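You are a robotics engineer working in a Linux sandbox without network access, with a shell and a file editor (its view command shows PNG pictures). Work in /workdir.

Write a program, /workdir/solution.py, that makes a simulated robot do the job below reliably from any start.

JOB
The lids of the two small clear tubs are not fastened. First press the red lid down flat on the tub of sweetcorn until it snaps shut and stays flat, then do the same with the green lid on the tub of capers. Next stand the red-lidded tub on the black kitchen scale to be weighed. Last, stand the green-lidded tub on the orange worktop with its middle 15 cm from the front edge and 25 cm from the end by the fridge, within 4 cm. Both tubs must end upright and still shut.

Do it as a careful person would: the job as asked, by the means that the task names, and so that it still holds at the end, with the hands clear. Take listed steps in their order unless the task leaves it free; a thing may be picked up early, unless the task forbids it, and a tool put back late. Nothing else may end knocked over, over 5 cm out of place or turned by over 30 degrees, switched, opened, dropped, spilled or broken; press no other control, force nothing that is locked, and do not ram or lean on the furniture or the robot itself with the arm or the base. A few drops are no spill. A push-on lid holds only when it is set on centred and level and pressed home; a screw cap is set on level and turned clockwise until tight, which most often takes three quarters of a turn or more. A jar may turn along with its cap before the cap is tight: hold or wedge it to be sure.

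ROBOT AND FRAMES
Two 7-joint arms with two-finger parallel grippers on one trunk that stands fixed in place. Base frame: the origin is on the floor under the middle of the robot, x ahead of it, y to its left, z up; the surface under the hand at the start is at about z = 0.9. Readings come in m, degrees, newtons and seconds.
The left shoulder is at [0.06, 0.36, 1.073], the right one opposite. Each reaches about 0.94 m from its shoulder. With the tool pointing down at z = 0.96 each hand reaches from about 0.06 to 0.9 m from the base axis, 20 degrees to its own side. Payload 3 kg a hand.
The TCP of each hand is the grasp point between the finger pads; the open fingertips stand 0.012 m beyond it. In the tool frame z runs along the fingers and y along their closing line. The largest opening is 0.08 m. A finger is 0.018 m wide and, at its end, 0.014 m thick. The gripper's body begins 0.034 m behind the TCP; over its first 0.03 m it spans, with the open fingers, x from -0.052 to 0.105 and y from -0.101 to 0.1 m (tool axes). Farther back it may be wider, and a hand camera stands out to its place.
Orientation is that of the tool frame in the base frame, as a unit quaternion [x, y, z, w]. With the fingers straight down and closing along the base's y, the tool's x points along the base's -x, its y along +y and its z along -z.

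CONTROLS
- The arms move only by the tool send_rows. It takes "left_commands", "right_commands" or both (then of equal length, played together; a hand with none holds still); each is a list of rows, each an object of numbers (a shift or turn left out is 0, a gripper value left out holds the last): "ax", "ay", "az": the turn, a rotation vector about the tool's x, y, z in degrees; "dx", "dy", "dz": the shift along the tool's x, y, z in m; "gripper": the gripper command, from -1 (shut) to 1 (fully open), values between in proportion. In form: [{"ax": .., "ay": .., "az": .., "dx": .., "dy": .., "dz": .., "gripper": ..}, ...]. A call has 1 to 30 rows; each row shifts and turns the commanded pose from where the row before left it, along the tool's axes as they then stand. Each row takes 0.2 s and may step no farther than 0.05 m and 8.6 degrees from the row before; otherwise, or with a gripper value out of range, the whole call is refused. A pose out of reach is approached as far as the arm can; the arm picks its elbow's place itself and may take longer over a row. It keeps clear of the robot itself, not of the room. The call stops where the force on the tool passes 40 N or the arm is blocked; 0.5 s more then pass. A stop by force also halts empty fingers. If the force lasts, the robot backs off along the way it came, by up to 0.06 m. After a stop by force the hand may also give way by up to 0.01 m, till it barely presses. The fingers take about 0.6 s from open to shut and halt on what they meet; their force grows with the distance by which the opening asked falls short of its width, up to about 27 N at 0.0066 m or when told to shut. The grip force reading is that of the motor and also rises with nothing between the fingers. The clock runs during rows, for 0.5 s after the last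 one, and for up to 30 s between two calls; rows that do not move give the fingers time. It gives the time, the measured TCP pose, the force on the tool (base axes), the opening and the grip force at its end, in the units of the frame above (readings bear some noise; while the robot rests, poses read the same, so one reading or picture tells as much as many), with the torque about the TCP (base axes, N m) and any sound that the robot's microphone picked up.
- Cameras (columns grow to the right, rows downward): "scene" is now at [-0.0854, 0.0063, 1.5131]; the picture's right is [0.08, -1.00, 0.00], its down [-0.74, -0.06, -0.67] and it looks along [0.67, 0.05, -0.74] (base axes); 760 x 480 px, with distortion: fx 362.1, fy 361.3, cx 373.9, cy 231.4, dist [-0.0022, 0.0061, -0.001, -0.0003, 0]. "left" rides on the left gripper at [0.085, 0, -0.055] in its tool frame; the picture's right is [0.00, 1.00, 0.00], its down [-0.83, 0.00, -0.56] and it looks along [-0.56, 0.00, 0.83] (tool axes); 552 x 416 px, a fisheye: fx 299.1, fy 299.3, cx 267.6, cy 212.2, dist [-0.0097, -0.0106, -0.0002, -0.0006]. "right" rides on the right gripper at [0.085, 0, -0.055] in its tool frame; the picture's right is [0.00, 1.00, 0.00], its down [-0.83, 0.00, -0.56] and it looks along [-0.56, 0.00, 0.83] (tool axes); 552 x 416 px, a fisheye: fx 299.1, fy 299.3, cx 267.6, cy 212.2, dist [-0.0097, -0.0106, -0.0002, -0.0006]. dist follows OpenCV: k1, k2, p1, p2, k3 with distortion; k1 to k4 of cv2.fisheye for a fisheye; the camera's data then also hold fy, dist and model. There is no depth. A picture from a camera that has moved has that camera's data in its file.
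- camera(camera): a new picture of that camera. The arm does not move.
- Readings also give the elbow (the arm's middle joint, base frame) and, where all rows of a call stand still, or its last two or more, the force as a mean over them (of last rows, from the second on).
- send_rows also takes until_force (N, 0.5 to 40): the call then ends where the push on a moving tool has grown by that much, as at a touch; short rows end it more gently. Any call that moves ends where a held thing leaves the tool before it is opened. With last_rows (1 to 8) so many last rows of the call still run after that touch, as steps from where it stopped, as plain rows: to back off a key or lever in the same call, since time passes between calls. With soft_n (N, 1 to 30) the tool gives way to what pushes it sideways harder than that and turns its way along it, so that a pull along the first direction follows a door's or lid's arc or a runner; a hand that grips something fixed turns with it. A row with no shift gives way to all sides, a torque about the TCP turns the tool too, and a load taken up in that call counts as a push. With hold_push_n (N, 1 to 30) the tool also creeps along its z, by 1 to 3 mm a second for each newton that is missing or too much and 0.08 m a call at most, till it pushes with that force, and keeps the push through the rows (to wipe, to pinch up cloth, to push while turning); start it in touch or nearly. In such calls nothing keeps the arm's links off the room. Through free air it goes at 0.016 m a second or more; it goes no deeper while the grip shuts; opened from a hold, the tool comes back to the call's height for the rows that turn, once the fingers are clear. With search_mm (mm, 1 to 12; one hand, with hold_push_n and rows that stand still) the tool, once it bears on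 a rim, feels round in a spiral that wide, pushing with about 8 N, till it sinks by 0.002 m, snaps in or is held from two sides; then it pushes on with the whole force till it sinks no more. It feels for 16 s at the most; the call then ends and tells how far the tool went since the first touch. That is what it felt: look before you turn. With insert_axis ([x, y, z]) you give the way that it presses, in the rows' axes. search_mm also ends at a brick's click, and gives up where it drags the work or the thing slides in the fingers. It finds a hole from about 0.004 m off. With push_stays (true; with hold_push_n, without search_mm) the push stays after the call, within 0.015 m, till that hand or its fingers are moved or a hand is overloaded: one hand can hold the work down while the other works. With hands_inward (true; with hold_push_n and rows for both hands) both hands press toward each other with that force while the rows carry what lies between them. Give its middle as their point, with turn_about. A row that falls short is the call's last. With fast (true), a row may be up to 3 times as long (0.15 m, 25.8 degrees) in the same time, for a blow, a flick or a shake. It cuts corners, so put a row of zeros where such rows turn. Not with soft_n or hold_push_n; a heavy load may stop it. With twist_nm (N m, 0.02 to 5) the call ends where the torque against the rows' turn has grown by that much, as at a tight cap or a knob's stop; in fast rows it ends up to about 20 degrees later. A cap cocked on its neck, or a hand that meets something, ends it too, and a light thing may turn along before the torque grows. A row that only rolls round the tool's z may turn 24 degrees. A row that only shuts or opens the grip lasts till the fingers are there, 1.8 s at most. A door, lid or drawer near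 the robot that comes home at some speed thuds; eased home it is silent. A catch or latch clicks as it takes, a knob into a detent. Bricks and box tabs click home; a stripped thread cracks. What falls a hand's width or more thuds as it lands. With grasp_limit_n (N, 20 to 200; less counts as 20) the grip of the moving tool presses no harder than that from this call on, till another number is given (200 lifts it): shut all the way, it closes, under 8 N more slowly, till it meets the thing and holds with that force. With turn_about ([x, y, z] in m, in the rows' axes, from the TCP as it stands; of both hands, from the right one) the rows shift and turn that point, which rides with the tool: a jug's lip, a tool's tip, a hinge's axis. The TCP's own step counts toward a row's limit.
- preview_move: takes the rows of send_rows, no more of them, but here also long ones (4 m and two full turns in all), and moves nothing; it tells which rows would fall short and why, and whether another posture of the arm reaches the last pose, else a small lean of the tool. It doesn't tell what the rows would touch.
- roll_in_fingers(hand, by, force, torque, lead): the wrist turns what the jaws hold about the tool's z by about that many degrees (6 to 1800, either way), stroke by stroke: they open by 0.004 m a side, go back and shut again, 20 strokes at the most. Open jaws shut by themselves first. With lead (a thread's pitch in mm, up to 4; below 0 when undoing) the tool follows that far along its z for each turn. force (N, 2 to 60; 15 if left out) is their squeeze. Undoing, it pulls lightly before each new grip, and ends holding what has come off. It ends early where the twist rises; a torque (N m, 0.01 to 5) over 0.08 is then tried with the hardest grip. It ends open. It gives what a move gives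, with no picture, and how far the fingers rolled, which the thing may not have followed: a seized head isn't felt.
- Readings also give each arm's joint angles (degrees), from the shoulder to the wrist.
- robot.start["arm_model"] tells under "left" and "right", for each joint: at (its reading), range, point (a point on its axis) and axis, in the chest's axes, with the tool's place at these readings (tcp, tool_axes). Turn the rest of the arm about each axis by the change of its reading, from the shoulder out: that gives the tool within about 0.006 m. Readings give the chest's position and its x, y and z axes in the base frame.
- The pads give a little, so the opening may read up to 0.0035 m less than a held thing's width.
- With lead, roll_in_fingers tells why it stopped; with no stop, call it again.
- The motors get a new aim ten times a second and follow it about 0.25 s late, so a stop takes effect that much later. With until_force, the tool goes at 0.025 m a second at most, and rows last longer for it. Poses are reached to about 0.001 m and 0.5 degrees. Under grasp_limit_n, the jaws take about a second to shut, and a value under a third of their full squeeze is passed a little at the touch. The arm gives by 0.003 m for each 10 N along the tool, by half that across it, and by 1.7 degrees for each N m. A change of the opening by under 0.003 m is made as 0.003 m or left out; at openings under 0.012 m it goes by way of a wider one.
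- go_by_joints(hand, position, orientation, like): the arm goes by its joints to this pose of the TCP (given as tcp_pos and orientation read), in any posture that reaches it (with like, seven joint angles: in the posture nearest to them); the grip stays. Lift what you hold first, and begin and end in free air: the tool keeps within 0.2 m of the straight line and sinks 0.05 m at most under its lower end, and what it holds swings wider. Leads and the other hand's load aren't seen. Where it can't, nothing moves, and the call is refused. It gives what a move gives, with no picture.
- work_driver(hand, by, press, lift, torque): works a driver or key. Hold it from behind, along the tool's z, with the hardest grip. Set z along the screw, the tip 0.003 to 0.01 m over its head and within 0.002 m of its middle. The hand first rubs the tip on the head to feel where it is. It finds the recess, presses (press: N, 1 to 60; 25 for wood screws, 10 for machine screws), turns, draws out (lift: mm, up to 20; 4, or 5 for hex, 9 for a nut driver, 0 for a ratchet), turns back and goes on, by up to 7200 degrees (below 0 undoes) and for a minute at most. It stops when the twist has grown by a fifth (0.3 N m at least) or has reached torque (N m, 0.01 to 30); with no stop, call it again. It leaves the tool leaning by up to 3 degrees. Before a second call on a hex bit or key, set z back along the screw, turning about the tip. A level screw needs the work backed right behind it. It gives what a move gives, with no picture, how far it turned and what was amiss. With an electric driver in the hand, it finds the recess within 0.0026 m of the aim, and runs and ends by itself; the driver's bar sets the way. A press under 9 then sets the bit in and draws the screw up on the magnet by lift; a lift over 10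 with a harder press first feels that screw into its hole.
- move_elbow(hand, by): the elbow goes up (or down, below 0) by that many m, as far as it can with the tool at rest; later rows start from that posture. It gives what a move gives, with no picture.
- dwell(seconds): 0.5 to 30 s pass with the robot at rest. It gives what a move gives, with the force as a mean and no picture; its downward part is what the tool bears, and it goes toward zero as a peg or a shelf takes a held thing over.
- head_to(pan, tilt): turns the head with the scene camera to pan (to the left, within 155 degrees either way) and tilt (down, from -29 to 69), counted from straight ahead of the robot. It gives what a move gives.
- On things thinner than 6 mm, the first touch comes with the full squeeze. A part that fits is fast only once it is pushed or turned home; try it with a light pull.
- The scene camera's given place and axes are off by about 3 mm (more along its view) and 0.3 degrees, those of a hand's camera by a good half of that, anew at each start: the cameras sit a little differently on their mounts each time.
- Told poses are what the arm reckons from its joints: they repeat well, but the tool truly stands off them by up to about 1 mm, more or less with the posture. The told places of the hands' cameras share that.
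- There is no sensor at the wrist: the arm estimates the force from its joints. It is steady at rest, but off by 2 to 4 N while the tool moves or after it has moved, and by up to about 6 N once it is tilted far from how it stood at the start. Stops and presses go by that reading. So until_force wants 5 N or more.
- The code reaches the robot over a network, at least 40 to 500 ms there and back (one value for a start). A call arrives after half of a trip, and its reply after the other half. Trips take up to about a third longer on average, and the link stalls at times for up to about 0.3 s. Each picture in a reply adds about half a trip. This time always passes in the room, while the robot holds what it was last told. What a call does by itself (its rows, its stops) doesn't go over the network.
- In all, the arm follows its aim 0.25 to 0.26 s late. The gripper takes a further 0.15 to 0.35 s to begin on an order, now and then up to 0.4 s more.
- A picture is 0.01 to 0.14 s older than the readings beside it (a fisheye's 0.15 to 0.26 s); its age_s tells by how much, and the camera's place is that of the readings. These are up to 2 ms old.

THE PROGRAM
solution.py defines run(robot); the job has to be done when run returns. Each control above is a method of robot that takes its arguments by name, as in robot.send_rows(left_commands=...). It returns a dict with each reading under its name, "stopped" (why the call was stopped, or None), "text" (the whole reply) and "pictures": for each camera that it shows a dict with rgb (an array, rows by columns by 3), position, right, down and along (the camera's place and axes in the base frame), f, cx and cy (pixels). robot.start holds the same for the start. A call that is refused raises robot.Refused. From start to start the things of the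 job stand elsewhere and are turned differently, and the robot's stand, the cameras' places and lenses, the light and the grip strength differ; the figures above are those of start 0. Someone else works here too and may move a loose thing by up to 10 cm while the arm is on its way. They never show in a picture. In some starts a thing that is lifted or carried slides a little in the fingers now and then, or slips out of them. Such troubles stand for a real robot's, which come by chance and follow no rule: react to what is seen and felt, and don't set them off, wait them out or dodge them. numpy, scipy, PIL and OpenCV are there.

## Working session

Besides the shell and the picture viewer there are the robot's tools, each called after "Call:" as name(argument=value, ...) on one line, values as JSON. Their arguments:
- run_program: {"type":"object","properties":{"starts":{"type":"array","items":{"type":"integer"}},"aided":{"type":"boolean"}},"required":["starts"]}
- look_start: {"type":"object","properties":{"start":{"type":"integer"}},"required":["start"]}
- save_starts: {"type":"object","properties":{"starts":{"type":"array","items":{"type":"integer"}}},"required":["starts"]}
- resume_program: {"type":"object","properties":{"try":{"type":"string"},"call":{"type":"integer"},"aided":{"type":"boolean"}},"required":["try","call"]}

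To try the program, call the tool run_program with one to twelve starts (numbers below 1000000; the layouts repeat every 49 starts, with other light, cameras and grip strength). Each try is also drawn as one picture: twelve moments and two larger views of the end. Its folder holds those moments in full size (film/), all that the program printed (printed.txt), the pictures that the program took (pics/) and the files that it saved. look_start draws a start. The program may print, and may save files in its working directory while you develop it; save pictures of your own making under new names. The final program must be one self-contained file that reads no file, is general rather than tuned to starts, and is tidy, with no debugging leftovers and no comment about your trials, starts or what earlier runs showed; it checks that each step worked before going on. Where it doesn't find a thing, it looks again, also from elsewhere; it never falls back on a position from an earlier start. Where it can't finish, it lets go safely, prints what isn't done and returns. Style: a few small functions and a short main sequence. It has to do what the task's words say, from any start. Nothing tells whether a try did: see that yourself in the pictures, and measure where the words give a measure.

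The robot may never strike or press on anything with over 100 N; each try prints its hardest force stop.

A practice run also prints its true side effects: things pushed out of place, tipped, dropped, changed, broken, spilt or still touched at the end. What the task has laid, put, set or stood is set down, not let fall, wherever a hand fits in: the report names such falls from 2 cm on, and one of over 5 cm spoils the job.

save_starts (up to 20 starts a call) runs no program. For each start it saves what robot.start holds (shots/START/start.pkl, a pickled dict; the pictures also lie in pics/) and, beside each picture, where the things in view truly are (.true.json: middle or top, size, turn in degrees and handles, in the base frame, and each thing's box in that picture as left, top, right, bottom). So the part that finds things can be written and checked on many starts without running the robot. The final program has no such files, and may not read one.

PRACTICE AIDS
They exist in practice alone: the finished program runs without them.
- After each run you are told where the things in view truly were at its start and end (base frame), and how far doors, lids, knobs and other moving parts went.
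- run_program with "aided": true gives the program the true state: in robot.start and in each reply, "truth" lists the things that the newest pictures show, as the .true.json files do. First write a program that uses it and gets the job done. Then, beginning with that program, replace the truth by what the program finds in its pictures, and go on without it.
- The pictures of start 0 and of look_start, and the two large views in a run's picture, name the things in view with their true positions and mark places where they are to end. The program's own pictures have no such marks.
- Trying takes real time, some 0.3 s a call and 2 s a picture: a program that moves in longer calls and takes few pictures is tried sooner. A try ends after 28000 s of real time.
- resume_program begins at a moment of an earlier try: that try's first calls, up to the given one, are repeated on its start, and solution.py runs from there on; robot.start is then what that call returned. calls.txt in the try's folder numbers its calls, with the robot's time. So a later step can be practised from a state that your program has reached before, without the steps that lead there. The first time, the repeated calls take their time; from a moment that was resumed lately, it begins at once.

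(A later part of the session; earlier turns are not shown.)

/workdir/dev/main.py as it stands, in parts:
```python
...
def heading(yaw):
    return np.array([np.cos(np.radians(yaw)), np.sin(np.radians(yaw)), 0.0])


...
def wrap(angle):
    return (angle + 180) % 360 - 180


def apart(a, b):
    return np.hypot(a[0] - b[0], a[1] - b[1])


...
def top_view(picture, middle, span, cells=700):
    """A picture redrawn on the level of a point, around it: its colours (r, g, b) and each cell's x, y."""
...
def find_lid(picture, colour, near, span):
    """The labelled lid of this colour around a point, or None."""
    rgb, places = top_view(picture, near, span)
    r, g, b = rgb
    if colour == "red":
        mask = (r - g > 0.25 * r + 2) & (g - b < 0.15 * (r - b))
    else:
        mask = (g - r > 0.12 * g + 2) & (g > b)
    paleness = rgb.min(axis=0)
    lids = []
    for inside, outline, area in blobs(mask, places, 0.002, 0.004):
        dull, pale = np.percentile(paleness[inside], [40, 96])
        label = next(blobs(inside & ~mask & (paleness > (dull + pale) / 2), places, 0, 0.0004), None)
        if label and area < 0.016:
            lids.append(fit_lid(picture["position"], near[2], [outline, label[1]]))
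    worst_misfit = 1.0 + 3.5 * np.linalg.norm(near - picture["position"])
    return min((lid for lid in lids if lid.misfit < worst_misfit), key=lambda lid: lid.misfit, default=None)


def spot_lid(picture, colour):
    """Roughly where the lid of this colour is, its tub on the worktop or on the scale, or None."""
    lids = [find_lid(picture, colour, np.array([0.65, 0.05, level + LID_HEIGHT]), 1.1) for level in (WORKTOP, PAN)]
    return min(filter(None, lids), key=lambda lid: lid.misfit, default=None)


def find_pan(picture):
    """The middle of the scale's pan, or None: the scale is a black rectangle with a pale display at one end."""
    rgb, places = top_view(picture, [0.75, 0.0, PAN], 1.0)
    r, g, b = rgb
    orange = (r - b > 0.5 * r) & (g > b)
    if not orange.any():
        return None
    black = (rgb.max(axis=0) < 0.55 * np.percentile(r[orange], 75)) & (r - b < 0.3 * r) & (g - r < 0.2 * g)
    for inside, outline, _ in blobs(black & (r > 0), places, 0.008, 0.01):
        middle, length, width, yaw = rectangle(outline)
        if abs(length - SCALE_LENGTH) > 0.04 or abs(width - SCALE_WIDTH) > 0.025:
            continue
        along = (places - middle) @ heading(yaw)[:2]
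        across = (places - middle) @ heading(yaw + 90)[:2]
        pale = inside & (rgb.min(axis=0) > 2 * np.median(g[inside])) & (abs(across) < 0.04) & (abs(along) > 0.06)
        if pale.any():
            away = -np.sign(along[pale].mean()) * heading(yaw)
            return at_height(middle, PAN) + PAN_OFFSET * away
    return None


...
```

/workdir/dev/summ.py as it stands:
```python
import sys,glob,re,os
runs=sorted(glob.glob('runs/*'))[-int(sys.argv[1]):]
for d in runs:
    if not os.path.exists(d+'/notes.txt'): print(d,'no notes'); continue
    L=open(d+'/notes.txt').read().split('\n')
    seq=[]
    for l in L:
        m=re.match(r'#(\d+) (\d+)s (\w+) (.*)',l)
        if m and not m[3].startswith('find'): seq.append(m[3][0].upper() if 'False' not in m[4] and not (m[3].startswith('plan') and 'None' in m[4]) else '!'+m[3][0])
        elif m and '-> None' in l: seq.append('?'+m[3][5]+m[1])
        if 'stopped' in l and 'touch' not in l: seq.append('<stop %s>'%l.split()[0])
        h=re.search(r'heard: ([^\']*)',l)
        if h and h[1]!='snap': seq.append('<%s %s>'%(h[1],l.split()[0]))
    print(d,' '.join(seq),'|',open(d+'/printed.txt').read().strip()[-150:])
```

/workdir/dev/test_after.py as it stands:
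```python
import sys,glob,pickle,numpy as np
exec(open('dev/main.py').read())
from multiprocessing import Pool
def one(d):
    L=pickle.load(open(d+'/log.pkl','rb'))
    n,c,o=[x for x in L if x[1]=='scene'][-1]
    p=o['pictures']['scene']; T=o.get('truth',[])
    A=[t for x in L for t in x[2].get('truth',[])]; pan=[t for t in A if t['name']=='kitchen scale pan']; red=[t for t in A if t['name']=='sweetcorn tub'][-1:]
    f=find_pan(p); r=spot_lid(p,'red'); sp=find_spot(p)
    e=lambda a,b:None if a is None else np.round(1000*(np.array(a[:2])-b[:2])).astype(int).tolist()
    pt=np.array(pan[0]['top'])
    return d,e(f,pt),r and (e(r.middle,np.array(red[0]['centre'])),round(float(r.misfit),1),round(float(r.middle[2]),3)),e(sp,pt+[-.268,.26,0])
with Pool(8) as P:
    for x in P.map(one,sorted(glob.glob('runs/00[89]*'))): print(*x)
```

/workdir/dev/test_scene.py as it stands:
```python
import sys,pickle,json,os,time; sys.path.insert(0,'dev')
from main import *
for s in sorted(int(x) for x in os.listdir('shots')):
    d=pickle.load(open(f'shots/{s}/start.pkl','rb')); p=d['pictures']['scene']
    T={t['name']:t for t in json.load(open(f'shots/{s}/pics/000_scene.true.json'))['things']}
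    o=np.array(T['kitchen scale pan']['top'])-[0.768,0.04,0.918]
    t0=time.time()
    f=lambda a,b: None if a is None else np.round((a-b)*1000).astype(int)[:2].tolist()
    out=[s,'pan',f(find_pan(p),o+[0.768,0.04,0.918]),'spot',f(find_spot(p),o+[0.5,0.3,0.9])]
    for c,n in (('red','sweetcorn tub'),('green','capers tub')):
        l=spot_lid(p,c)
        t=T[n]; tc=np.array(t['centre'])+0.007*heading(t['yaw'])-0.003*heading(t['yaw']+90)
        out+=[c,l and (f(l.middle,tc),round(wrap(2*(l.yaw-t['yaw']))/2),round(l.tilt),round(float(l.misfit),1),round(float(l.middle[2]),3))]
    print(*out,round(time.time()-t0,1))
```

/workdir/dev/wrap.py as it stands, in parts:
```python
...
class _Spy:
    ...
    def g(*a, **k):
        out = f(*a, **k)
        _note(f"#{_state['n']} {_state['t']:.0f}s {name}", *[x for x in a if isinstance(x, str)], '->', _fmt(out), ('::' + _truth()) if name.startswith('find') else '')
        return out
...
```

View /workdir/dev/m.png

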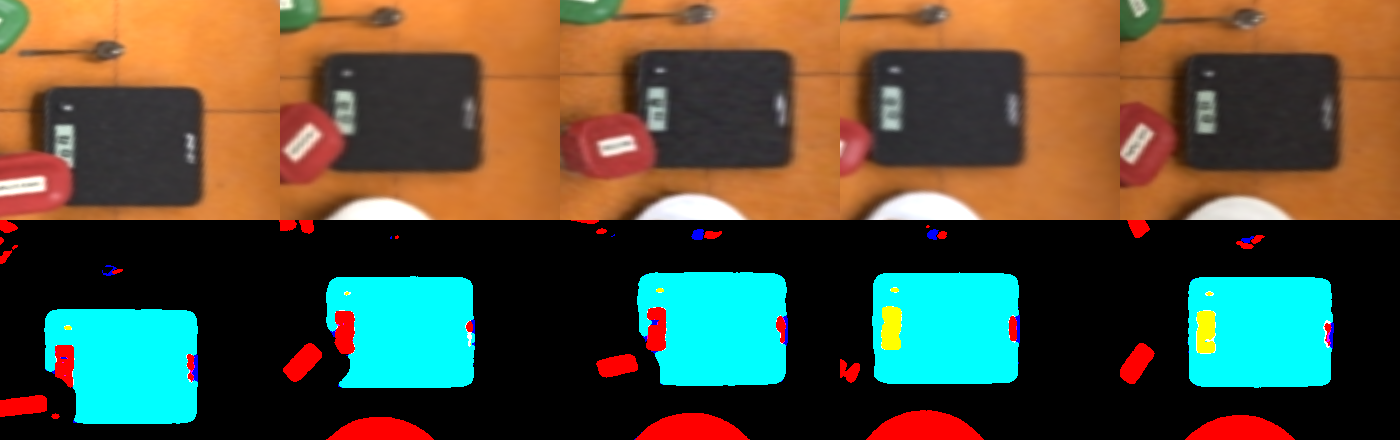

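```bash
cd /workdir && cat > dev/dbg.py <<'E'
import sys,glob,pickle,json,numpy as np
exec(open('dev/main.py').read())
D=[];Lb=[]
for s in range(30):
    picture=pickle.load(open(f'shots/{s}/start.pkl','rb'))['pictures']['scene']
    T={t['name']:t for t in json.load(open(f'shots/{s}/pics/000_scene.true.json'))['things']}
    pan=np.array(T['kitchen scale pan']['top'])
    rgb, places = top_view(picture, pan+[-0.098,0,0], 0.05,50)
    m=rgb.min(axis=0); k=m>np.percentile(m,75); r,g,b=rgb
    D.append([np.median(((g-r)/g)[k]),np.median(((g-b)/g)[k])])
    l=spot_lid(picture,'red')
    rgb, places = top_view(picture, l.middle+[0,0,.006], 0.05,50)
    m=rgb.min(axis=0); k=m>np.percentile(m,75); r,g,b=rgb
    Lb.append([np.median(((g-r)/g)[k]),np.percentile(((g-r)/g)[k],95),np.median(((g-b)/g)[k])])
print(np.round(np.percentile(D,[0,10,50,90,100],axis=0),3).T); print(np.round(np.percentile(Lb,[0,10,50,90,100],axis=0),3).T)
E
python dev/dbg.py
```

```text
[[0.03  0.053 0.072 0.089 0.093]
 [0.02  0.027 0.079 0.102 0.129]]
[[-0.147 -0.12  -0.096 -0.061 -0.055]
 [-0.083 -0.066 -0.048 -0.024 -0.01 ]
 [ 0.033  0.056  0.082  0.1    0.113]]
```

```bash
cd /workdir && python - <<'E'
s=open('dev/main.py').read()
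def sub(a,b):
    global s
    assert s.count(a)==1,(s.count(a),a)
    s=s.replace(a,b)
sub('''        pale = inside & (rgb.min(axis=0) > 2 * np.median(g[inside])) & (abs(across) < 0.04) & (abs(along) > 0.06)
        if pale.any():
            away = -np.sign(along[pale].mean()) * heading(yaw)
''','''        display = (rgb.min(axis=0) > 2 * np.median(g[inside])) & (g > r) & (abs(across) < 0.04) & (abs(along) < 0.1)
        if display.any():
            away = -np.sign(along[display].mean()) * heading(yaw)
''')
sub('a black rectangle with a pale display at one end','a black rectangle with a greenish display at one end')
open('dev/main.py','w').write(s)
E
python dev/test_after.py | awk '{printf "%s%s ",$2,$3}'; echo; python dev/test_scene.py | awk '{printf "%s%s ",$3,$4}'; cat dev/main.py dev/wrap.py > solution.py; python -m pyflakes dev/main.py 2>&1 | head
```

```text
[-9,2] [-2,-1] [-14,6] [-13,4] [-9,0] [-9,0] [-12,6] [-14,1] [-8,-1] [-3,4] [9,4] [-5,4] [-5,-1] [-4,-1] [-1,-2] [-12,-3] [-2,1] [-11,-5] [-6,-4] [-2,-3] [6,6] [-4,-1] [-14,-1] [3,2] 
[-9,3] [-1,-1] [-3,-3] [-6,1] [-11,6] [-14,0] [-7,-1] [-3,4] [9,5] [-5,5] [-13,6] [-13,4] [-8,1] [-3,-1] [-3,0] [0,-1] [-11,-3] [2,4] [-6,-5] [-6,-4] [-1,-4] [8,6] [-4,-2] [-14,-1] [3,1] [-7,1] [-1,4] [-2,7] [-3,2] [-12,1] 
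python3.13: No module named pyflakes
```

Call:
run_program(starts=[25,26,27,28,29,64])

```text
start 25: the program ran to its end; ended at 199 s after 109 calls; force stops 0; side effects: none; picture: runs/016_start25/film.png
truly, at the start (base frame, m): sweetcorn tub middle [0.567, 0.049, 0.922], turned -173.0 degrees; capers tub middle [0.587, -0.14, 0.922], turned 132.0 degrees; kitchen scale pan top [0.818, -0.01, 0.918], turned -90.0 degrees; left end of the worktop top [0.81, 0.17, 0.9], turned -90.0 degrees; lid middle [0.585, -0.133, 0.952], turned 133.0 degrees; lid middle [0.56, 0.051, 0.952], turned -172.0 degrees; gherkin piece middle [0.734, -0.337, 0.931], turned 54.0 degrees; gherkin piece middle [0.729, -0.359, 0.929], turned -108.0 degrees; gherkin piece middle [0.747, -0.338, 0.93], turned 23.0 degrees; gherkin piece middle [0.739, -0.35, 0.928], turned -69.0 degrees; gherkin bowl middle [0.735, -0.357, 0.92], turned -90.0 degrees; slice of bread middle [0.759, 0.209, 0.913]; gherkin piece middle [0.745, -0.369, 0.926], turned -119.0 degrees; side plate middle [0.76, 0.21, 0.91], turned -90.0 degrees; gherkin piece middle [0.754, -0.369, 0.932], turned -114.0 degrees; kitchen scale tare button middle [0.714, -0.065, 0.919], slid to -0.0 (shut 0.0, open 0.002)
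truly, at the end (base frame, m): sweetcorn tub middle [0.815, -0.012, 0.94], turned 154.0 degrees; capers tub middle [0.553, 0.243, 0.922], turned 166.0 degrees; kitchen scale pan top [0.818, -0.01, 0.918], turned -90.0 degrees; left end of the worktop top [0.81, 0.17, 0.9], turned -90.0 degrees; lid middle [0.553, 0.243, 0.943], turned 167.0 degrees; gherkin piece middle [0.718, -0.371, 0.922], turned -56.0 degrees; gherkin piece middle [0.727, -0.379, 0.929], turned -19.0 degrees; gherkin piece middle [0.729, -0.359, 0.929], turned -108.0 degrees; anchovy fillet middle [0.715, -0.441, 0.912], turned -91.0 degrees; anchovy fillet middle [0.724, -0.424, 0.914], turned -90.0 degrees; gherkin piece middle [0.739, -0.35, 0.928], turned -69.0 degrees; gherkin bowl middle [0.735, -0.357, 0.92], turned -90.0 degrees; gherkin piece middle [0.745, -0.369, 0.926], turned -119.0 degrees; anchovy dish middle [0.729, -0.435, 0.911], turned -90.0 degrees; anchovy fillet middle [0.729, -0.441, 0.912], turned -93.0 degrees; gherkin piece middle [0.747, -0.338, 0.93], turned 23.0 degrees
truly, parts that move: kitchen scale tare button slides from 0 (shut) to 2 (open) mm: -0 at the start, -0 to -0 on the way, -0 at the end; top left unit drawer slides from 0 (shut) to 475 (open) mm: 0 at the start, 0 to 0 on the way, 0 at the end; second left unit drawer slides from 0 (shut) to 475 (open) mm: 0 at the start, 0 to 0 on the way, 0 at the end; dial turns from 0 (shut) to 355 (open) degrees: 0 at the start, 0 to 0 on the way, 0 at the end; toaster browning dial turns from 0 (shut) to 250 (open) degrees: 100 at the start, 100 to 100 on the way, 100 at the end
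Done.

start 26: the program ran to its end; ended at 187 s after 108 calls; force stops 0; side effects: none; picture: runs/016_start26/film.png
truly, at the start (base frame, m): sweetcorn tub middle [0.502, 0.134, 0.922], turned -7.0 degrees; capers tub middle [0.517, -0.046, 0.922], turned -135.0 degrees; kitchen scale pan top [0.768, 0.09, 0.918], turned -90.0 degrees; left end of the worktop top [0.76, 0.27, 0.9], turned -90.0 degrees; lid middle [0.51, -0.049, 0.952], turned -134.0 degrees; lid middle [0.508, 0.13, 0.952], turned -6.0 degrees; slice of bread middle [0.709, 0.31, 0.913]; side plate middle [0.71, 0.31, 0.91], turned -90.0 degrees; kitchen scale tare button middle [0.664, 0.035, 0.919], slid to -0.0 (shut 0.0, open 0.002); gherkin piece middle [0.684, -0.237, 0.931], turned 54.0 degrees; gherkin piece middle [0.679, -0.259, 0.929], turned -108.0 degrees; gherkin piece middle [0.697, -0.238, 0.93], turned 23.0 degrees; teaspoon middle [0.69, -0.045, 0.907], turned -2.0 degrees; gherkin piece middle [0.689, -0.25, 0.928], turned -69.0 degrees; gherkin piece middle [0.668, -0.271, 0.922], turned -56.0 degrees; gherkin bowl middle [0.685, -0.257, 0.92], turned -90.0 degrees
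truly, at the end (base frame, m): sweetcorn tub middle [0.77, 0.094, 0.94], turned -20.0 degrees; capers tub middle [0.509, 0.35, 0.922], turned 179.0 degrees; kitchen scale pan top [0.768, 0.09, 0.918], turned -90.0 degrees; left end of the worktop top [0.76, 0.27, 0.9], turned -90.0 degrees; lid middle [0.509, 0.35, 0.943], turned 179.0 degrees; anchovy fillet middle [0.651, -0.325, 0.913], turned -97.0 degrees; olive middle [0.679, -0.441, 0.927], turned -82.0 degrees; olive middle [0.675, -0.454, 0.923], turned -55.0 degrees; olive middle [0.689, -0.421, 0.926], turned -11.0 degrees; anchovy fillet middle [0.665, -0.34, 0.912], turned -91.0 degrees; olive middle [0.693, -0.463, 0.931], turned 0.0 degrees; olive bowl middle [0.69, -0.44, 0.92], turned -90.0 degrees; anchovy fillet middle [0.674, -0.324, 0.914], turned -90.0 degrees; gherkin piece middle [0.677, -0.279, 0.929], turned -19.0 degrees; olive middle [0.698, -0.438, 0.921], turned -96.0 degrees; anchovy fillet middle [0.679, -0.341, 0.912], turned -93.0 degrees
truly, parts that move: kitchen scale tare button slides from 0 (shut) to 2 (open) mm: -0 at the start, -0 to -0 on the way, -0 at the end; top left unit drawer slides from 0 (shut) to 475 (open) mm: 0 at the start, 0 to 0 on the way, 0 at the end; dial turns from 0 (shut) to 355 (open) degrees: 0 at the start, 0 to 0 on the way, 0 at the end; toaster browning dial turns from 0 (shut) to 250 (open) degrees: 100 at the start, 100 to 100 on the way, 100 at the end; second left unit drawer slides from 0 (shut) to 475 (open) mm: 0 at the start, 0 to 0 on the way, 0 at the end; toaster cancel button slides from 0 (shut) to 2 (open) mm: -0 at the start, -0 to -0 on the way, -0 at the end
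Done.

start 27: the program ran to its end; ended at 170 s after 109 calls; force stops 0; side effects: none; picture: runs/016_start27/film.png
truly, at the start (base frame, m): sweetcorn tub middle [0.505, 0.099, 0.922], turned 32.0 degrees; capers tub middle [0.53, -0.12, 0.922], turned -90.0 degrees; kitchen scale pan top [0.768, 0.04, 0.918], turned -90.0 degrees; left end of the worktop top [0.76, 0.22, 0.9], turned -90.0 degrees; lid middle [0.527, -0.127, 0.952], turned -89.0 degrees; lid middle [0.512, 0.1, 0.952], turned 33.0 degrees; gherkin piece middle [0.672, -0.294, 0.927], turned 126.0 degrees; gherkin piece middle [0.684, -0.287, 0.931], turned 54.0 degrees; slice of bread middle [0.709, 0.259, 0.913]; gherkin piece middle [0.679, -0.309, 0.929], turned -108.0 degrees; side plate middle [0.71, 0.26, 0.91], turned -90.0 degrees; gherkin piece middle [0.697, -0.288, 0.93], turned 23.0 degrees; gherkin piece middle [0.689, -0.3, 0.928], turned -69.0 degrees; gherkin piece middle [0.677, -0.329, 0.929], turned -19.0 degrees; gherkin bowl middle [0.685, -0.307, 0.92], turned -90.0 degrees; gherkin piece middle [0.705, -0.306, 0.931], turned -159.0 degrees
truly, at the end (base frame, m): sweetcorn tub middle [0.766, 0.049, 0.94], turned -23.0 degrees; capers tub middle [0.505, 0.307, 0.922], turned -7.0 degrees; kitchen scale pan top [0.768, 0.04, 0.918], turned -90.0 degrees; left end of the worktop top [0.76, 0.22, 0.9], turned -90.0 degrees; lid middle [0.505, 0.307, 0.943], turned -7.0 degrees; anchovy fillet middle [0.651, -0.375, 0.913], turned -97.0 degrees; anchovy fillet middle [0.665, -0.391, 0.912], turned -91.0 degrees; gherkin piece middle [0.677, -0.329, 0.929], turned -19.0 degrees; gherkin piece middle [0.668, -0.321, 0.922], turned -56.0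 degrees; anchovy fillet middle [0.674, -0.374, 0.914], turned -90.0 degrees; gherkin piece middle [0.681, -0.322, 0.928], turned -129.0 degrees; gherkin piece middle [0.679, -0.309, 0.929], turned -108.0 degrees; olive middle [0.679, -0.491, 0.927], turned -82.0 degrees; gherkin piece middle [0.672, -0.294, 0.927], turned 126.0 degrees; olive middle [0.689, -0.472, 0.926], turned -11.0 degrees; anchovy fillet middle [0.679, -0.391, 0.912], turned -93.0 degrees
truly, parts that move: kitchen scale tare button slides from 0 (shut) to 2 (open) mm: -0 at the start, -0 to -0 on the way, -0 at the end; top left unit drawer slides from 0 (shut) to 475 (open) mm: 0 at the start, 0 to 0 on the way, 0 at the end; toaster browning dial turns from 0 (shut) to 250 (open) degrees: 100 at the start, 100 to 100 on the way, 100 at the end; second left unit drawer slides from 0 (shut) to 475 (open) mm: 0 at the start, 0 to 0 on the way, 0 at the end; dial turns from 0 (shut) to 355 (open) degrees: 0 at the start, 0 to 0 on the way, 0 at the end
Done.

start 28: the program ran to its end; ended at 270 s after 143 calls; force stops 0; side effects: none; picture: runs/016_start28/film.png
truly, at the start (base frame, m): sweetcorn tub middle [0.66, 0.139, 0.922], turned -24.0 degrees; capers tub middle [0.624, -0.045, 0.922], turned -111.0 degrees; kitchen scale pan top [0.868, 0.09, 0.918], turned -90.0 degrees; left end of the worktop top [0.86, 0.27, 0.9], turned -90.0 degrees; lid middle [0.619, -0.05, 0.952], turned -110.0 degrees; lid middle [0.665, 0.134, 0.952], turned -23.0 degrees; slice of bread middle [0.809, 0.309, 0.913]; side plate middle [0.81, 0.31, 0.91], turned -90.0 degrees; gherkin piece middle [0.784, -0.237, 0.931], turned 54.0 degrees; gherkin piece middle [0.779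, -0.259, 0.929], turned -108.0 degrees; gherkin piece middle [0.777, -0.279, 0.929], turned -19.0 degrees; toaster browning dial middle [0.887, 0.45, 0.938], turned to 100.0 degrees (shut 0.0, open 250.0); gherkin piece middle [0.797, -0.238, 0.93], turned 23.0 degrees; gherkin bowl middle [0.785, -0.257, 0.92], turned -90.0 degrees; top left unit drawer middle [0.693, 0.35, 0.78], slid to 0.0 (shut 0.0, open 0.475); gherkin piece middle [0.795, -0.269, 0.926], turned -119.0 degrees
truly, at the end (base frame, m): sweetcorn tub middle [0.867, 0.09, 0.94], turned -19.0 degrees; capers tub middle [0.604, 0.343, 0.922], turned 178.0 degrees; kitchen scale pan top [0.868, 0.09, 0.918], turned -90.0 degrees; left end of the worktop top [0.86, 0.27, 0.9], turned -90.0 degrees; lid middle [0.604, 0.343, 0.943], turned 178.0 degrees; olive middle [0.779, -0.441, 0.927], turned -82.0 degrees; anchovy fillet middle [0.765, -0.341, 0.912], turned -91.0 degrees; olive middle [0.789, -0.422, 0.926], turned -11.0 degrees; olive middle [0.792, -0.463, 0.931], turned 0.0 degrees; anchovy fillet middle [0.774, -0.324, 0.914], turned -90.0 degrees; gherkin piece middle [0.768, -0.271, 0.922], turned -56.0 degrees; gherkin piece middle [0.777, -0.279, 0.929], turned -19.0 degrees; olive bowl middle [0.79, -0.44, 0.92], turned -90.0 degrees; anchovy dish middle [0.779, -0.335, 0.911], turned -90.0 degrees; anchovy fillet middle [0.779, -0.341, 0.912], turned -93.0 degrees; anchovy fillet middle [0.783, -0.332, 0.913], turned -88.0 degrees
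truly, parts that move: toaster browning dial turns from 0 (shut) to 250 (open) degrees: 100 at the start, 100 to 100 on the way, 100 at the end; top left unit drawer slides from 0 (shut) to 475 (open) mm: 0 at the start, 0 to 0 on the way, 0 at the end; kitchen scale tare button slides from 0 (shut) to 2 (open) mm: -0 at the start, -0 to -0 on the way, -0 at the end; second left unit drawer slides from 0 (shut) to 475 (open) mm: 0 at the start, 0 to 0 on the way, 0 at the end; toaster cancel button slides from 0 (shut) to 2 (open) mm: -0 at the start, -0 to -0 on the way, -0 at the end; toaster lever slides from 0 (shut) to 76 (open) mm: -0 at the start, -0 to -0 on the way, -0 at the end; dial turns from 0 (shut) to 355 (open) degrees: 0 at the start, 0 to 0 on the way, 0 at the end; third left unit drawer slides from 0 (shut) to 475 (open) mm: 0 at the start, 0 to 0 on the way, 0 at the end
Done.

start 29: the program ran to its end; ended at 181 s after 108 calls; force stops 0; side effects: none; picture: runs/016_start29/film.png
truly, at the start (base frame, m): sweetcorn tub middle [0.57, 0.092, 0.922], turned -153.0 degrees; capers tub middle [0.555, -0.121, 0.922], turned 25.0 degrees; kitchen scale pan top [0.818, 0.04, 0.918], turned -90.0 degrees; left end of the worktop top [0.81, 0.22, 0.9], turned -90.0 degrees; lid middle [0.563, 0.091, 0.952], turned -152.0 degrees; slice of bread middle [0.759, 0.259, 0.913]; side plate middle [0.76, 0.26, 0.91], turned -90.0 degrees; lid middle [0.562, -0.121, 0.952], turned 26.0 degrees; toaster browning dial middle [0.837, 0.4, 0.938], turned to 100.0 degrees (shut 0.0, open 250.0); gherkin piece middle [0.734, -0.287, 0.931], turned 54.0 degrees; gherkin piece middle [0.729, -0.309, 0.929], turned -108.0 degrees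; toaster cancel button middle [0.84, 0.46, 0.938], slid to -0.0 (shut 0.0, open 0.002); gherkin piece middle [0.718, -0.321, 0.922], turned -56.0 degrees; gherkin piece middle [0.727, -0.329, 0.929], turned -19.0 degrees; gherkin piece middle [0.739, -0.3, 0.928], turned -69.0 degrees; gherkin piece middle [0.747, -0.288, 0.93], turned 23.0 degrees
truly, at the end (base frame, m): sweetcorn tub middle [0.809, 0.041, 0.94], turned 156.0 degrees; capers tub middle [0.545, 0.298, 0.922], turned -7.0 degrees; kitchen scale pan top [0.818, 0.04, 0.918], turned -90.0 degrees; left end of the worktop top [0.81, 0.22, 0.9], turned -90.0 degrees; lid middle [0.545, 0.298, 0.943], turned -7.0 degrees; anchovy fillet middle [0.715, -0.391, 0.912], turned -91.0 degrees; gherkin piece middle [0.718, -0.321, 0.922], turned -56.0 degrees; gherkin piece middle [0.727, -0.329, 0.929], turned -19.0 degrees; anchovy fillet middle [0.724, -0.374, 0.914], turned -90.0 degrees; gherkin piece middle [0.729, -0.309, 0.929], turned -108.0 degrees; olive middle [0.729, -0.491, 0.927], turned -82.0 degrees; olive middle [0.739, -0.472, 0.926], turned -11.0 degrees; anchovy dish middle [0.729, -0.385, 0.911], turned -90.0 degrees; anchovy fillet middle [0.729, -0.391, 0.912], turned -93.0 degrees; anchovy fillet middle [0.733, -0.382, 0.913], turned -88.0 degrees; gherkin piece middle [0.734, -0.287, 0.931], turned 54.0 degrees
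truly, parts that move: toaster browning dial turns from 0 (shut) to 250 (open) degrees: 100 at the start, 100 to 100 on the way, 100 at the end; toaster cancel button slides from 0 (shut) to 2 (open) mm: -0 at the start, -0 to -0 on the way, -0 at the end; kitchen scale tare button slides from 0 (shut) to 2 (open) mm: -0 at the start, -0 to -0 on the way, -0 at the end; top left unit drawer slides from 0 (shut) to 475 (open) mm: 0 at the start, 0 to 0 on the way, 0 at the end; second left unit drawer slides from 0 (shut) to 475 (open) mm: 0 at the start, 0 to 0 on the way, 0 at the end; dial turns from 0 (shut) to 355 (open) degrees: 0 at the start, 0 to 0 on the way, 0 at the end
Done.

start 64: the program ran to its end; ended at 197 s after 107 calls; force stops 0; side effects: none; picture: runs/016_start64/film.png
truly, at the start (base frame, m): sweetcorn tub middle [0.571, 0.152, 0.922], turned 18.0 degrees; capers tub middle [0.58, -0.07, 0.922], turned -90.0 degrees; kitchen scale pan top [0.818, 0.09, 0.918], turned -90.0 degrees; left end of the worktop top [0.81, 0.27, 0.9], turned -90.0 degrees; lid middle [0.577, -0.077, 0.952], turned -89.0 degrees; lid middle [0.578, 0.151, 0.952], turned 19.0 degrees; kitchen scale tare button middle [0.714, 0.035, 0.919], slid to -0.0 (shut 0.0, open 0.002); teaspoon middle [0.74, -0.045, 0.907], turned -2.0 degrees; gherkin piece middle [0.734, -0.237, 0.931], turned 54.0 degrees; slice of bread middle [0.759, 0.309, 0.913]; side plate middle [0.76, 0.31, 0.91], turned -90.0 degrees; gherkin piece middle [0.729, -0.259, 0.929], turned -108.0 degrees; gherkin piece middle [0.747, -0.238, 0.93], turned 23.0 degrees; gherkin piece middle [0.739, -0.25, 0.928], turned -69.0 degrees; gherkin bowl middle [0.735, -0.257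, 0.92], turned -90.0 degrees; gherkin piece middle [0.727, -0.279, 0.929], turned -19.0 degrees
truly, at the end (base frame, m): sweetcorn tub middle [0.816, 0.089, 0.94], turned -20.0 degrees; capers tub middle [0.552, 0.348, 0.922], turned -1.0 degrees; kitchen scale pan top [0.818, 0.09, 0.918], turned -90.0 degrees; left end of the worktop top [0.81, 0.27, 0.9], turned -90.0 degrees; lid middle [0.552, 0.348, 0.943], turned -1.0 degrees; anchovy fillet middle [0.701, -0.325, 0.913], turned -97.0 degrees; olive middle [0.729, -0.441, 0.927], turned -82.0 degrees; anchovy fillet middle [0.715, -0.341, 0.912], turned -91.0 degrees; olive middle [0.739, -0.422, 0.926], turned -11.0 degrees; olive middle [0.742, -0.463, 0.931], turned 0.0 degrees; anchovy fillet middle [0.724, -0.324, 0.914], turned -90.0 degrees; olive bowl middle [0.74, -0.44, 0.92], turned -90.0 degrees; gherkin piece middle [0.727, -0.279, 0.929], turned -19.0 degrees; gherkin piece middle [0.718, -0.271, 0.922], turned -56.0 degrees; anchovy dish middle [0.729, -0.335, 0.911], turned -90.0 degrees; anchovy fillet middle [0.729, -0.341, 0.912], turned -93.0 degrees
truly, parts that move: kitchen scale tare button slides from 0 (shut) to 2 (open) mm: -0 at the start, -0 to -0 on the way, -0 at the end; top left unit drawer slides from 0 (shut) to 475 (open) mm: 0 at the start, 0 to 0 on the way, 0 at the end; toaster browning dial turns from 0 (shut) to 250 (open) degrees: 100 at the start, 100 to 100 on the way, 100 at the end; toaster cancel button slides from 0 (shut) to 2 (open) mm: -0 at the start, -0 to -0 on the way, -0 at the end; second left unit drawer slides from 0 (shut) to 475 (open) mm: 0 at the start, 0 to 0 on the way, 0 at the end; dial turns from 0 (shut) to 355 (open) degrees: 0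 at the start, 0 to 0 on the way, 0 at the end
Done.
```

```bash
cd /workdir && python dev/summ.py 6
```

```text
runs/016_start25 N P N P P T C P T C | Done.
runs/016_start26 N P N P P T C P T C | Done.
runs/016_start27 N P N P P T C P T C | Done.
runs/016_start28 N N P N P N P N P P T C P T C | Done.
runs/016_start29 N P N P P T C P T C | Done.
runs/016_start64 N P N P P T C P T C | Done.
```

```bash
cd /workdir && sed 's/::.*//; s/ E\[[^]]*\]//' runs/016_start28/notes.txt | head -66 | grep -v "gap80  $" | cut -c1-170; ls runs/016_start28/pics | grep png | head -16 | tr '\n' ' '; grep -h " l \[4[45][0-9]\.., [34][09][0-9]\.., 1[12]" runs/016_start28/notes.txt | sed -E 's/.*(E\[[^]]*\]).*/\1/' | tr '\n' ' '
```

```text
#5 7s find_lid red -> Lid[677, 137, 946] y156.3 t18.4 d-88 m2.56 
#5 7s find_lid red -> Lid[653, 133, 964] y159.9 t16.3 d-77 m2.69 
#7 11s find_lid red -> Lid[664, 136, 956] y157.3 t13.2 d-71 m0.89 
    #8 13s l [736.1, 105.6, 1003.0] F[0, 0, 2] gap0  
    #9 17s l [735.6, 105.4, 947.8] F[0, 0, 3] gap0  
    #10 19s l [714.5, 119.2, 948.1] F[1, 0, 2] gap0  
    #11 20s l [735.9, 106.1, 949.0] F[0, 1, 2] gap0  
    #12 22s l [735.7, 106.8, 1019.3] F[1, -1, -1] gap0  
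#12 22s nudge_lid -> None 
#14 24s find_lid red -> Lid[650, 145, 948] y157.1 t5.6 d-125 m0.72 
    #15 27s l [624.4, 83.4, 1002.8] F[-1, 0, 2] gap0  
    #16 31s l [623.3, 84.8, 948.3] F[0, -1, 1] gap0  
    #17 34s l [636.5, 106.3, 947.9] F[-2, -1, 3] gap0  
    #18 35s l [623.2, 83.4, 948.3] F[0, 1, 1] gap0  
    #19 37s l [623.8, 83.7, 1019.8] F[-1, 0, -1] gap0  
#19 37s nudge_lid -> None 
    #20 38s l [648.7, 144.1, 1068.7] F[0, 0, 0] gap79  
#21 38s find_lid red -> Lid[659, 156, 948] y157.2 t3.2 d-138 m0.66 
    #22 41s l [659.4, 156.2, 991.3] F[0, 0, 0] gap0  
    #23 43s l [659.1, 155.9, 973.7] F[0, 0, 3] gap0  
    #24 45s l [659.1, 155.6, 967.2] F[0, 0, 3] gap0  
    #25 47s l [659.1, 156.4, 1020.1] F[0, 0, 0] gap0  
#25 47s press_lid -> high 
#27 48s find_lid red -> Lid[659, 156, 948] y157.3 t3.5 d-135 m0.65 
    #28 51s l [633.5, 94.5, 1002.9] F[1, 2, 2] gap0  
    #29 54s l [633.5, 95.7, 948.1] F[0, 0, 4] gap0  
    #30 56s l [644.0, 119.0, 948.1] F[0, 0, 0] gap0  
    #31 58s l [632.9, 95.8, 948.1] F[2, 1, 1] gap0  
    #32 59s l [633.4, 95.9, 1020.2] F[0, 1, -1] gap0  
#32 59s nudge_lid -> None 
#34 61s find_lid red -> Lid[664, 170, 947] y157.4 t1.9 d-144 m0.67 
    #35 63s l [664.0, 170.4, 990.7] F[0, -1, 1] gap0  
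    #36 65s l [664.0, 169.4, 974.4] F[0, 0, 2] gap0  
    #37 68s l [664.3, 169.6, 966.2] F[0, 0, 2] gap0  
    #38 69s l [663.9, 169.3, 1019.3] F[0, 0, -1] gap0  
#38 69s press_lid -> high 
#40 70s find_lid red -> Lid[664, 170, 948] y157.7 t2.8 d-149 m0.62 
    #41 73s l [690.2, 231.1, 1002.8] F[0, -1, 2] gap0  
    #42 76s l [690.4, 231.1, 948.5] F[0, 1, 4] gap0  
    #43 80s l [674.3, 193.6, 947.7] F[0, 3, 1] gap0  
    #44 81s l [689.9, 230.9, 947.8] F[0, -2, 0] gap0  
    #45 83s l [689.8, 230.6, 1020.0] F[1, 0, 0] gap0  
#45 83s nudge_lid -> None 
#47 84s find_lid red -> Lid[654, 146, 948] y157.9 t2.4 d-134 m0.68 
#49 86s find_lid red -> Lid[654, 146, 948] y157.8 t3.5 d-131 m0.62 
    #50 88s l [653.9, 145.0, 991.7] F[0, 0, 1] gap0  
    #51 90s l [654.7, 146.7, 972.9] F[0, 0, 2] gap0  
    #52 93s l [654.8, 147.1, 965.4] F[0, -1, 3] gap0  
    #53 95s l [655.1, 147.3, 960.9] F[-2, 2, 17] gap0  
    #54 98s l [655.0, 147.4, 960.2] F[-7, 4, 30] gap0 ['heard: snap'] 
    #55 99s l [655.1, 146.6, 1004.0] F[1, 0, -1] gap0  
#55 99s press_lid -> seated 
    #56 100s l [654.6, 146.8, 1020.8] F[0, -1, 0] gap0  
#58 102s find_lid red -> Lid[655, 147, 948] y157.8 t3.7 d-121 m0.63 
#62 109s find_lid green -> Lid[628, -49, 946] y66.9 t9.7 d-151 m1.26 
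000_left.png 000_right.png 000_scene.png 006_scene.png 008_left.png 018_left.png 027_left.png 035_left.png 044_left.png 052_left.png 061_left.png 063_left.png 075_left.png 080_scene.png 082_right.png 091_right.png E[-28, 349, 1387] E[-28, 355, 1387] E[-30, 361, 1387] E[-30, 360, 1387] E[-25, 325, 1386] E[-24, 328, 1387] E[-25, 324, 1386] 
```

```bash
cd /workdir && cat > dev/dbg.py <<'E'
import sys,glob,pickle,numpy as np
exec(open('dev/main.py').read())
L=pickle.load(open('runs/016_start28/log.pkl','rb'))
ims=[]
for n,near in ((14,[.65,.145,.948]),(58,[.655,.147,.948])):
    picture=[x for x in L if x[0]==n][0][2]['pictures']['left']
    near=np.array(near)
    rgb, places = top_view(picture, near, 0.4); r,g,b=rgb
    mask = (r - g > 0.25 * r + 2) & (g - b < 0.15 * (r - b))
    im=np.uint8(np.clip(np.dstack([b,g,r])*1.3,0,255))[200:500,200:500].copy()
    m=im.copy(); m[mask[200:500,200:500]]=(255,255,0)
    ims.append(np.hstack([cv2.cvtColor(picture['rgb'],cv2.COLOR_RGB2BGR)[60:360,100:450],im,m]))
cv2.imwrite('dev/m.png',cv2.resize(np.vstack(ims),None,fx=1.4,fy=1.4))
E
python dev/dbg.py
```

```text
(no output)
```

View /workdir/dev/m.png

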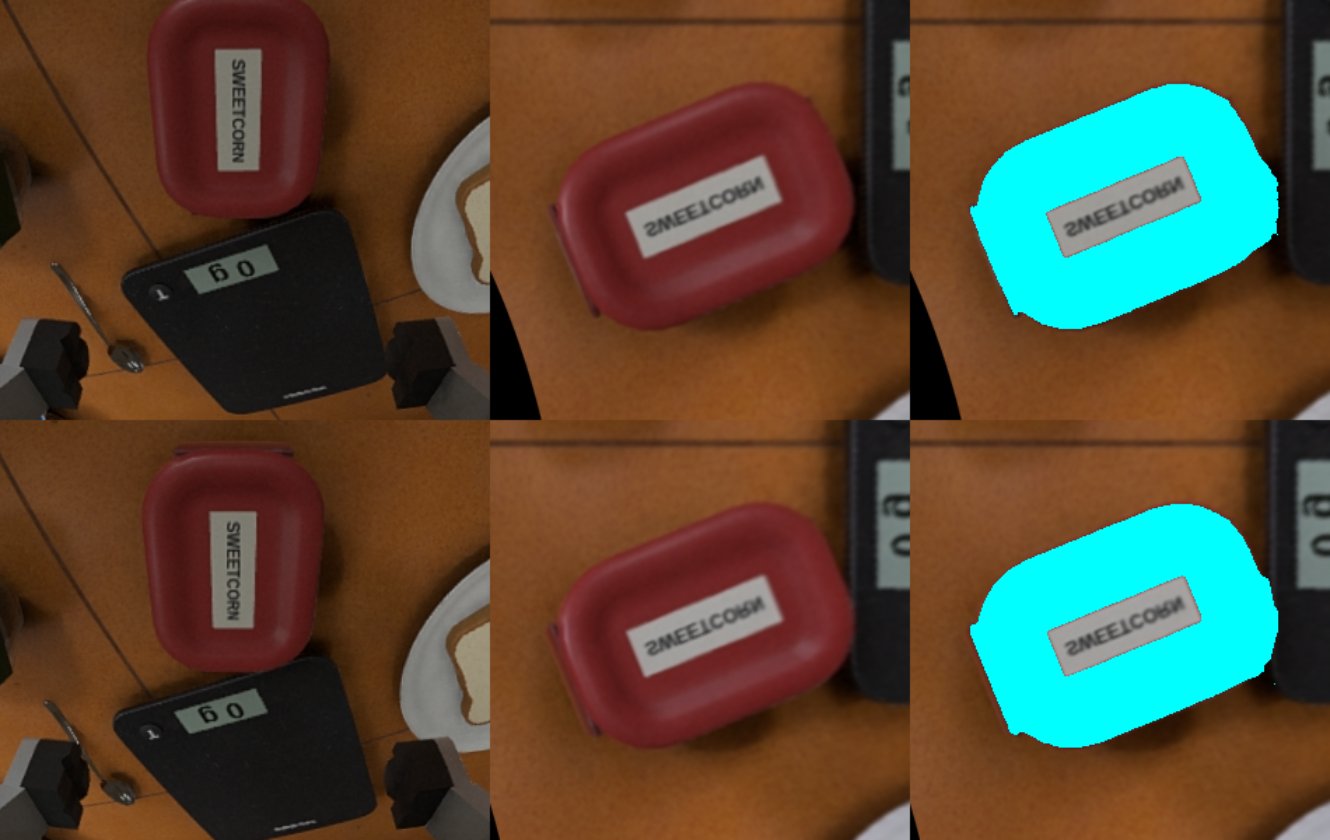

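```bash
cd /workdir && python - <<'E'
s=open('dev/main.py').read()
def sub(a,b):
    global s
    assert s.count(a)==1,(s.count(a),a)
    s=s.replace(a,b)
sub('''    if colour == "red":
        mask = (r - g > 0.25 * r + 2) & (g - b < 0.15 * (r - b))
    else:
        mask = (g - r > 0.12 * g + 2) & (g > b)
''','''    if colour == "red":
        mask = (r - g > 0.25 * r + 2) & (g - b < 0.15 * (r - b))
    else:
        mask = (g - r > 0.12 * g + 2) & (g > b)
    if not mask.any():
        return None
    mask &= abs(r - g) > FRINGE * np.median(abs(r - g)[mask])  # the colour bleeds into dark surroundings
''')
open('dev/main_try.py','w').write(s)
E
cat > dev/test_hand.py <<'E'
import sys,glob,pickle,numpy as np
exec(open('dev/main_try.py').read())
from multiprocessing import Pool
def cases():
    for d in sorted(glob.glob('runs/00[789]*')):
        for n,c,o in pickle.load(open(d+'/log.pkl','rb')):
            if c=='scene': continue
            p=o['pictures'][c]; T=o['truth']
            lids=[t for t in T if t['name']=='lid' and t['size'][0]>.1]
            aim=np.array(p['position'])+0.21*np.array(p['along'])
            t=min(lids,key=lambda t:apart(t['centre'],aim))
            tub=min([x for x in T if x['name'].endswith(' tub')],key=lambda x:apart(x['centre'],t['centre']))
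            yield p,('red' if tub['name'][0]=='s' else 'green'),t
C=list(cases())
def one(a):
    global FRINGE
    i,FRINGE=a; p,col,t=C[i]
    l=find_lid(p,col,np.array(t['centre']),0.4)
    kind=col+(' cocked' if t['tilt']>5 else ' scale' if t['centre'][2]>.955 else ' flat')
    return kind,None if l is None else [1000*apart(l.middle,t['centre']),1000*(l.middle[2]-t['centre'][2]),l.tilt,l.misfit,abs(wrap(2*(l.yaw-t['yaw']))/2)]
for f in map(float,sys.argv[1:]):
    with Pool(8) as P: R=P.map(one,[(i,f) for i in range(len(C))])
    print('fringe',f)
    for k in sorted({k for k,_ in R}):
        A=np.array([x for kk,x in R if kk==k and x]); miss=sum(1 for kk,x in R if kk==k and not x)
        print(f' {k:13s} n{len(A)} miss{miss} xy {A[:,0].mean():.1f}/{A[:,0].max():.1f} z {A[:,1].min():.1f}..{A[:,1].max():.1f} tilt {A[:,2].min():.1f}..{A[:,2].max():.1f} misfit {A[:,3].mean():.2f}/{A[:,3].max():.2f} yaw {A[:,4].max():.1f}')
    FRINGE=f
    L=pickle.load(open('runs/016_start28/log.pkl','rb'))
    print(' s28',[round(float(find_lid(x[2]['pictures']['left'],'red',np.array([.655,.147,.948]),.4).tilt),1) for x in L if x[0] in (7,14,21,27,34,40,49,58)])
E
python dev/test_hand.py 0 0.35 0.5 0.6
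```

```text
fringe 0.0
 green cocked  n25 miss0 xy 1.9/4.2 z -4.0..2.2 tilt 11.7..13.3 misfit 0.33/0.46 yaw 0.8
 green flat    n94 miss0 xy 1.9/4.6 z -5.9..4.1 tilt 0.0..1.5 misfit 0.32/0.50 yaw 0.7
 red cocked    n25 miss0 xy 2.5/5.7 z -2.3..5.4 tilt 11.4..15.4 misfit 0.50/0.68 yaw 0.8
 red flat      n75 miss6 xy 2.6/5.9 z -1.5..5.6 tilt 0.1..3.8 misfit 0.42/0.85 yaw 0.7
 red scale     n25 miss0 xy 9.2/14.6 z 4.8..12.3 tilt 1.2..4.3 misfit 1.14/1.26 yaw 0.9
 s28 [13.3, 5.7, 3.4, 3.8, 1.6, 2.7, 3.9, 3.3]
fringe 0.35
 green cocked  n25 miss0 xy 1.8/4.1 z -4.3..1.8 tilt 11.8..13.3 misfit 0.31/0.42 yaw 0.8
 green flat    n94 miss0 xy 1.9/4.6 z -6.5..4.0 tilt 0.1..1.7 misfit 0.31/0.44 yaw 0.7
 red cocked    n25 miss0 xy 2.5/5.7 z -2.3..5.4 tilt 11.4..14.1 misfit 0.49/0.64 yaw 0.6
 red flat      n75 miss6 xy 2.6/5.9 z -1.5..5.6 tilt 0.1..2.3 misfit 0.42/0.70 yaw 0.7
 red scale     n25 miss0 xy 6.1/9.6 z 1.6..9.1 tilt 0.7..2.9 misfit 0.86/1.02 yaw 0.6
 s28 [12.9, 2.3, 1.7, 1.8, 0.7, 1.4, 2.0, 1.7]
fringe 0.5
 green cocked  n25 miss0 xy 1.6/4.5 z -5.0..1.1 tilt 11.7..13.5 misfit 0.30/0.46 yaw 0.8
 green flat    n94 miss0 xy 1.8/4.6 z -7.9..3.1 tilt 0.1..2.0 misfit 0.28/0.40 yaw 0.7
 red cocked    n25 miss0 xy 2.5/5.7 z -2.3..5.4 tilt 11.3..13.8 misfit 0.48/0.67 yaw 0.6
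 red flat      n75 miss6 xy 2.6/5.9 z -2.9..5.6 tilt 0.2..1.6 misfit 0.41/0.63 yaw 0.7
 red scale     n25 miss0 xy 3.5/6.9 z -0.0..6.0 tilt 0.3..2.2 misfit 0.60/0.76 yaw 0.6
 s28 [12.7, 1.3, 1.0, 0.9, 0.2, 0.4, 1.0, 0.8]
fringe 0.6
 green cocked  n25 miss0 xy 1.6/4.6 z -5.2..0.5 tilt 11.6..13.5 misfit 0.31/0.52 yaw 0.9
 green flat    n94 miss0 xy 1.8/5.2 z -9.4..2.3 tilt 0.1..2.3 misfit 0.31/0.46 yaw 0.8
 red cocked    n25 miss0 xy 2.5/5.5 z -4.1..5.3 tilt 10.8..13.9 misfit 0.46/0.80 yaw 0.6
 red flat      n75 miss6 xy 2.5/5.7 z -3.5..4.9 tilt 0.1..1.7 misfit 0.33/0.49 yaw 0.7
 red scale     n25 miss0 xy 2.3/4.8 z -2.7..2.7 tilt 0.1..3.2 misfit 0.90/1.40 yaw 0.7
 s28 [12.4, 0.4, 0.5, 0.2, 0.2, 0.6, 0.3, 0.5]
```

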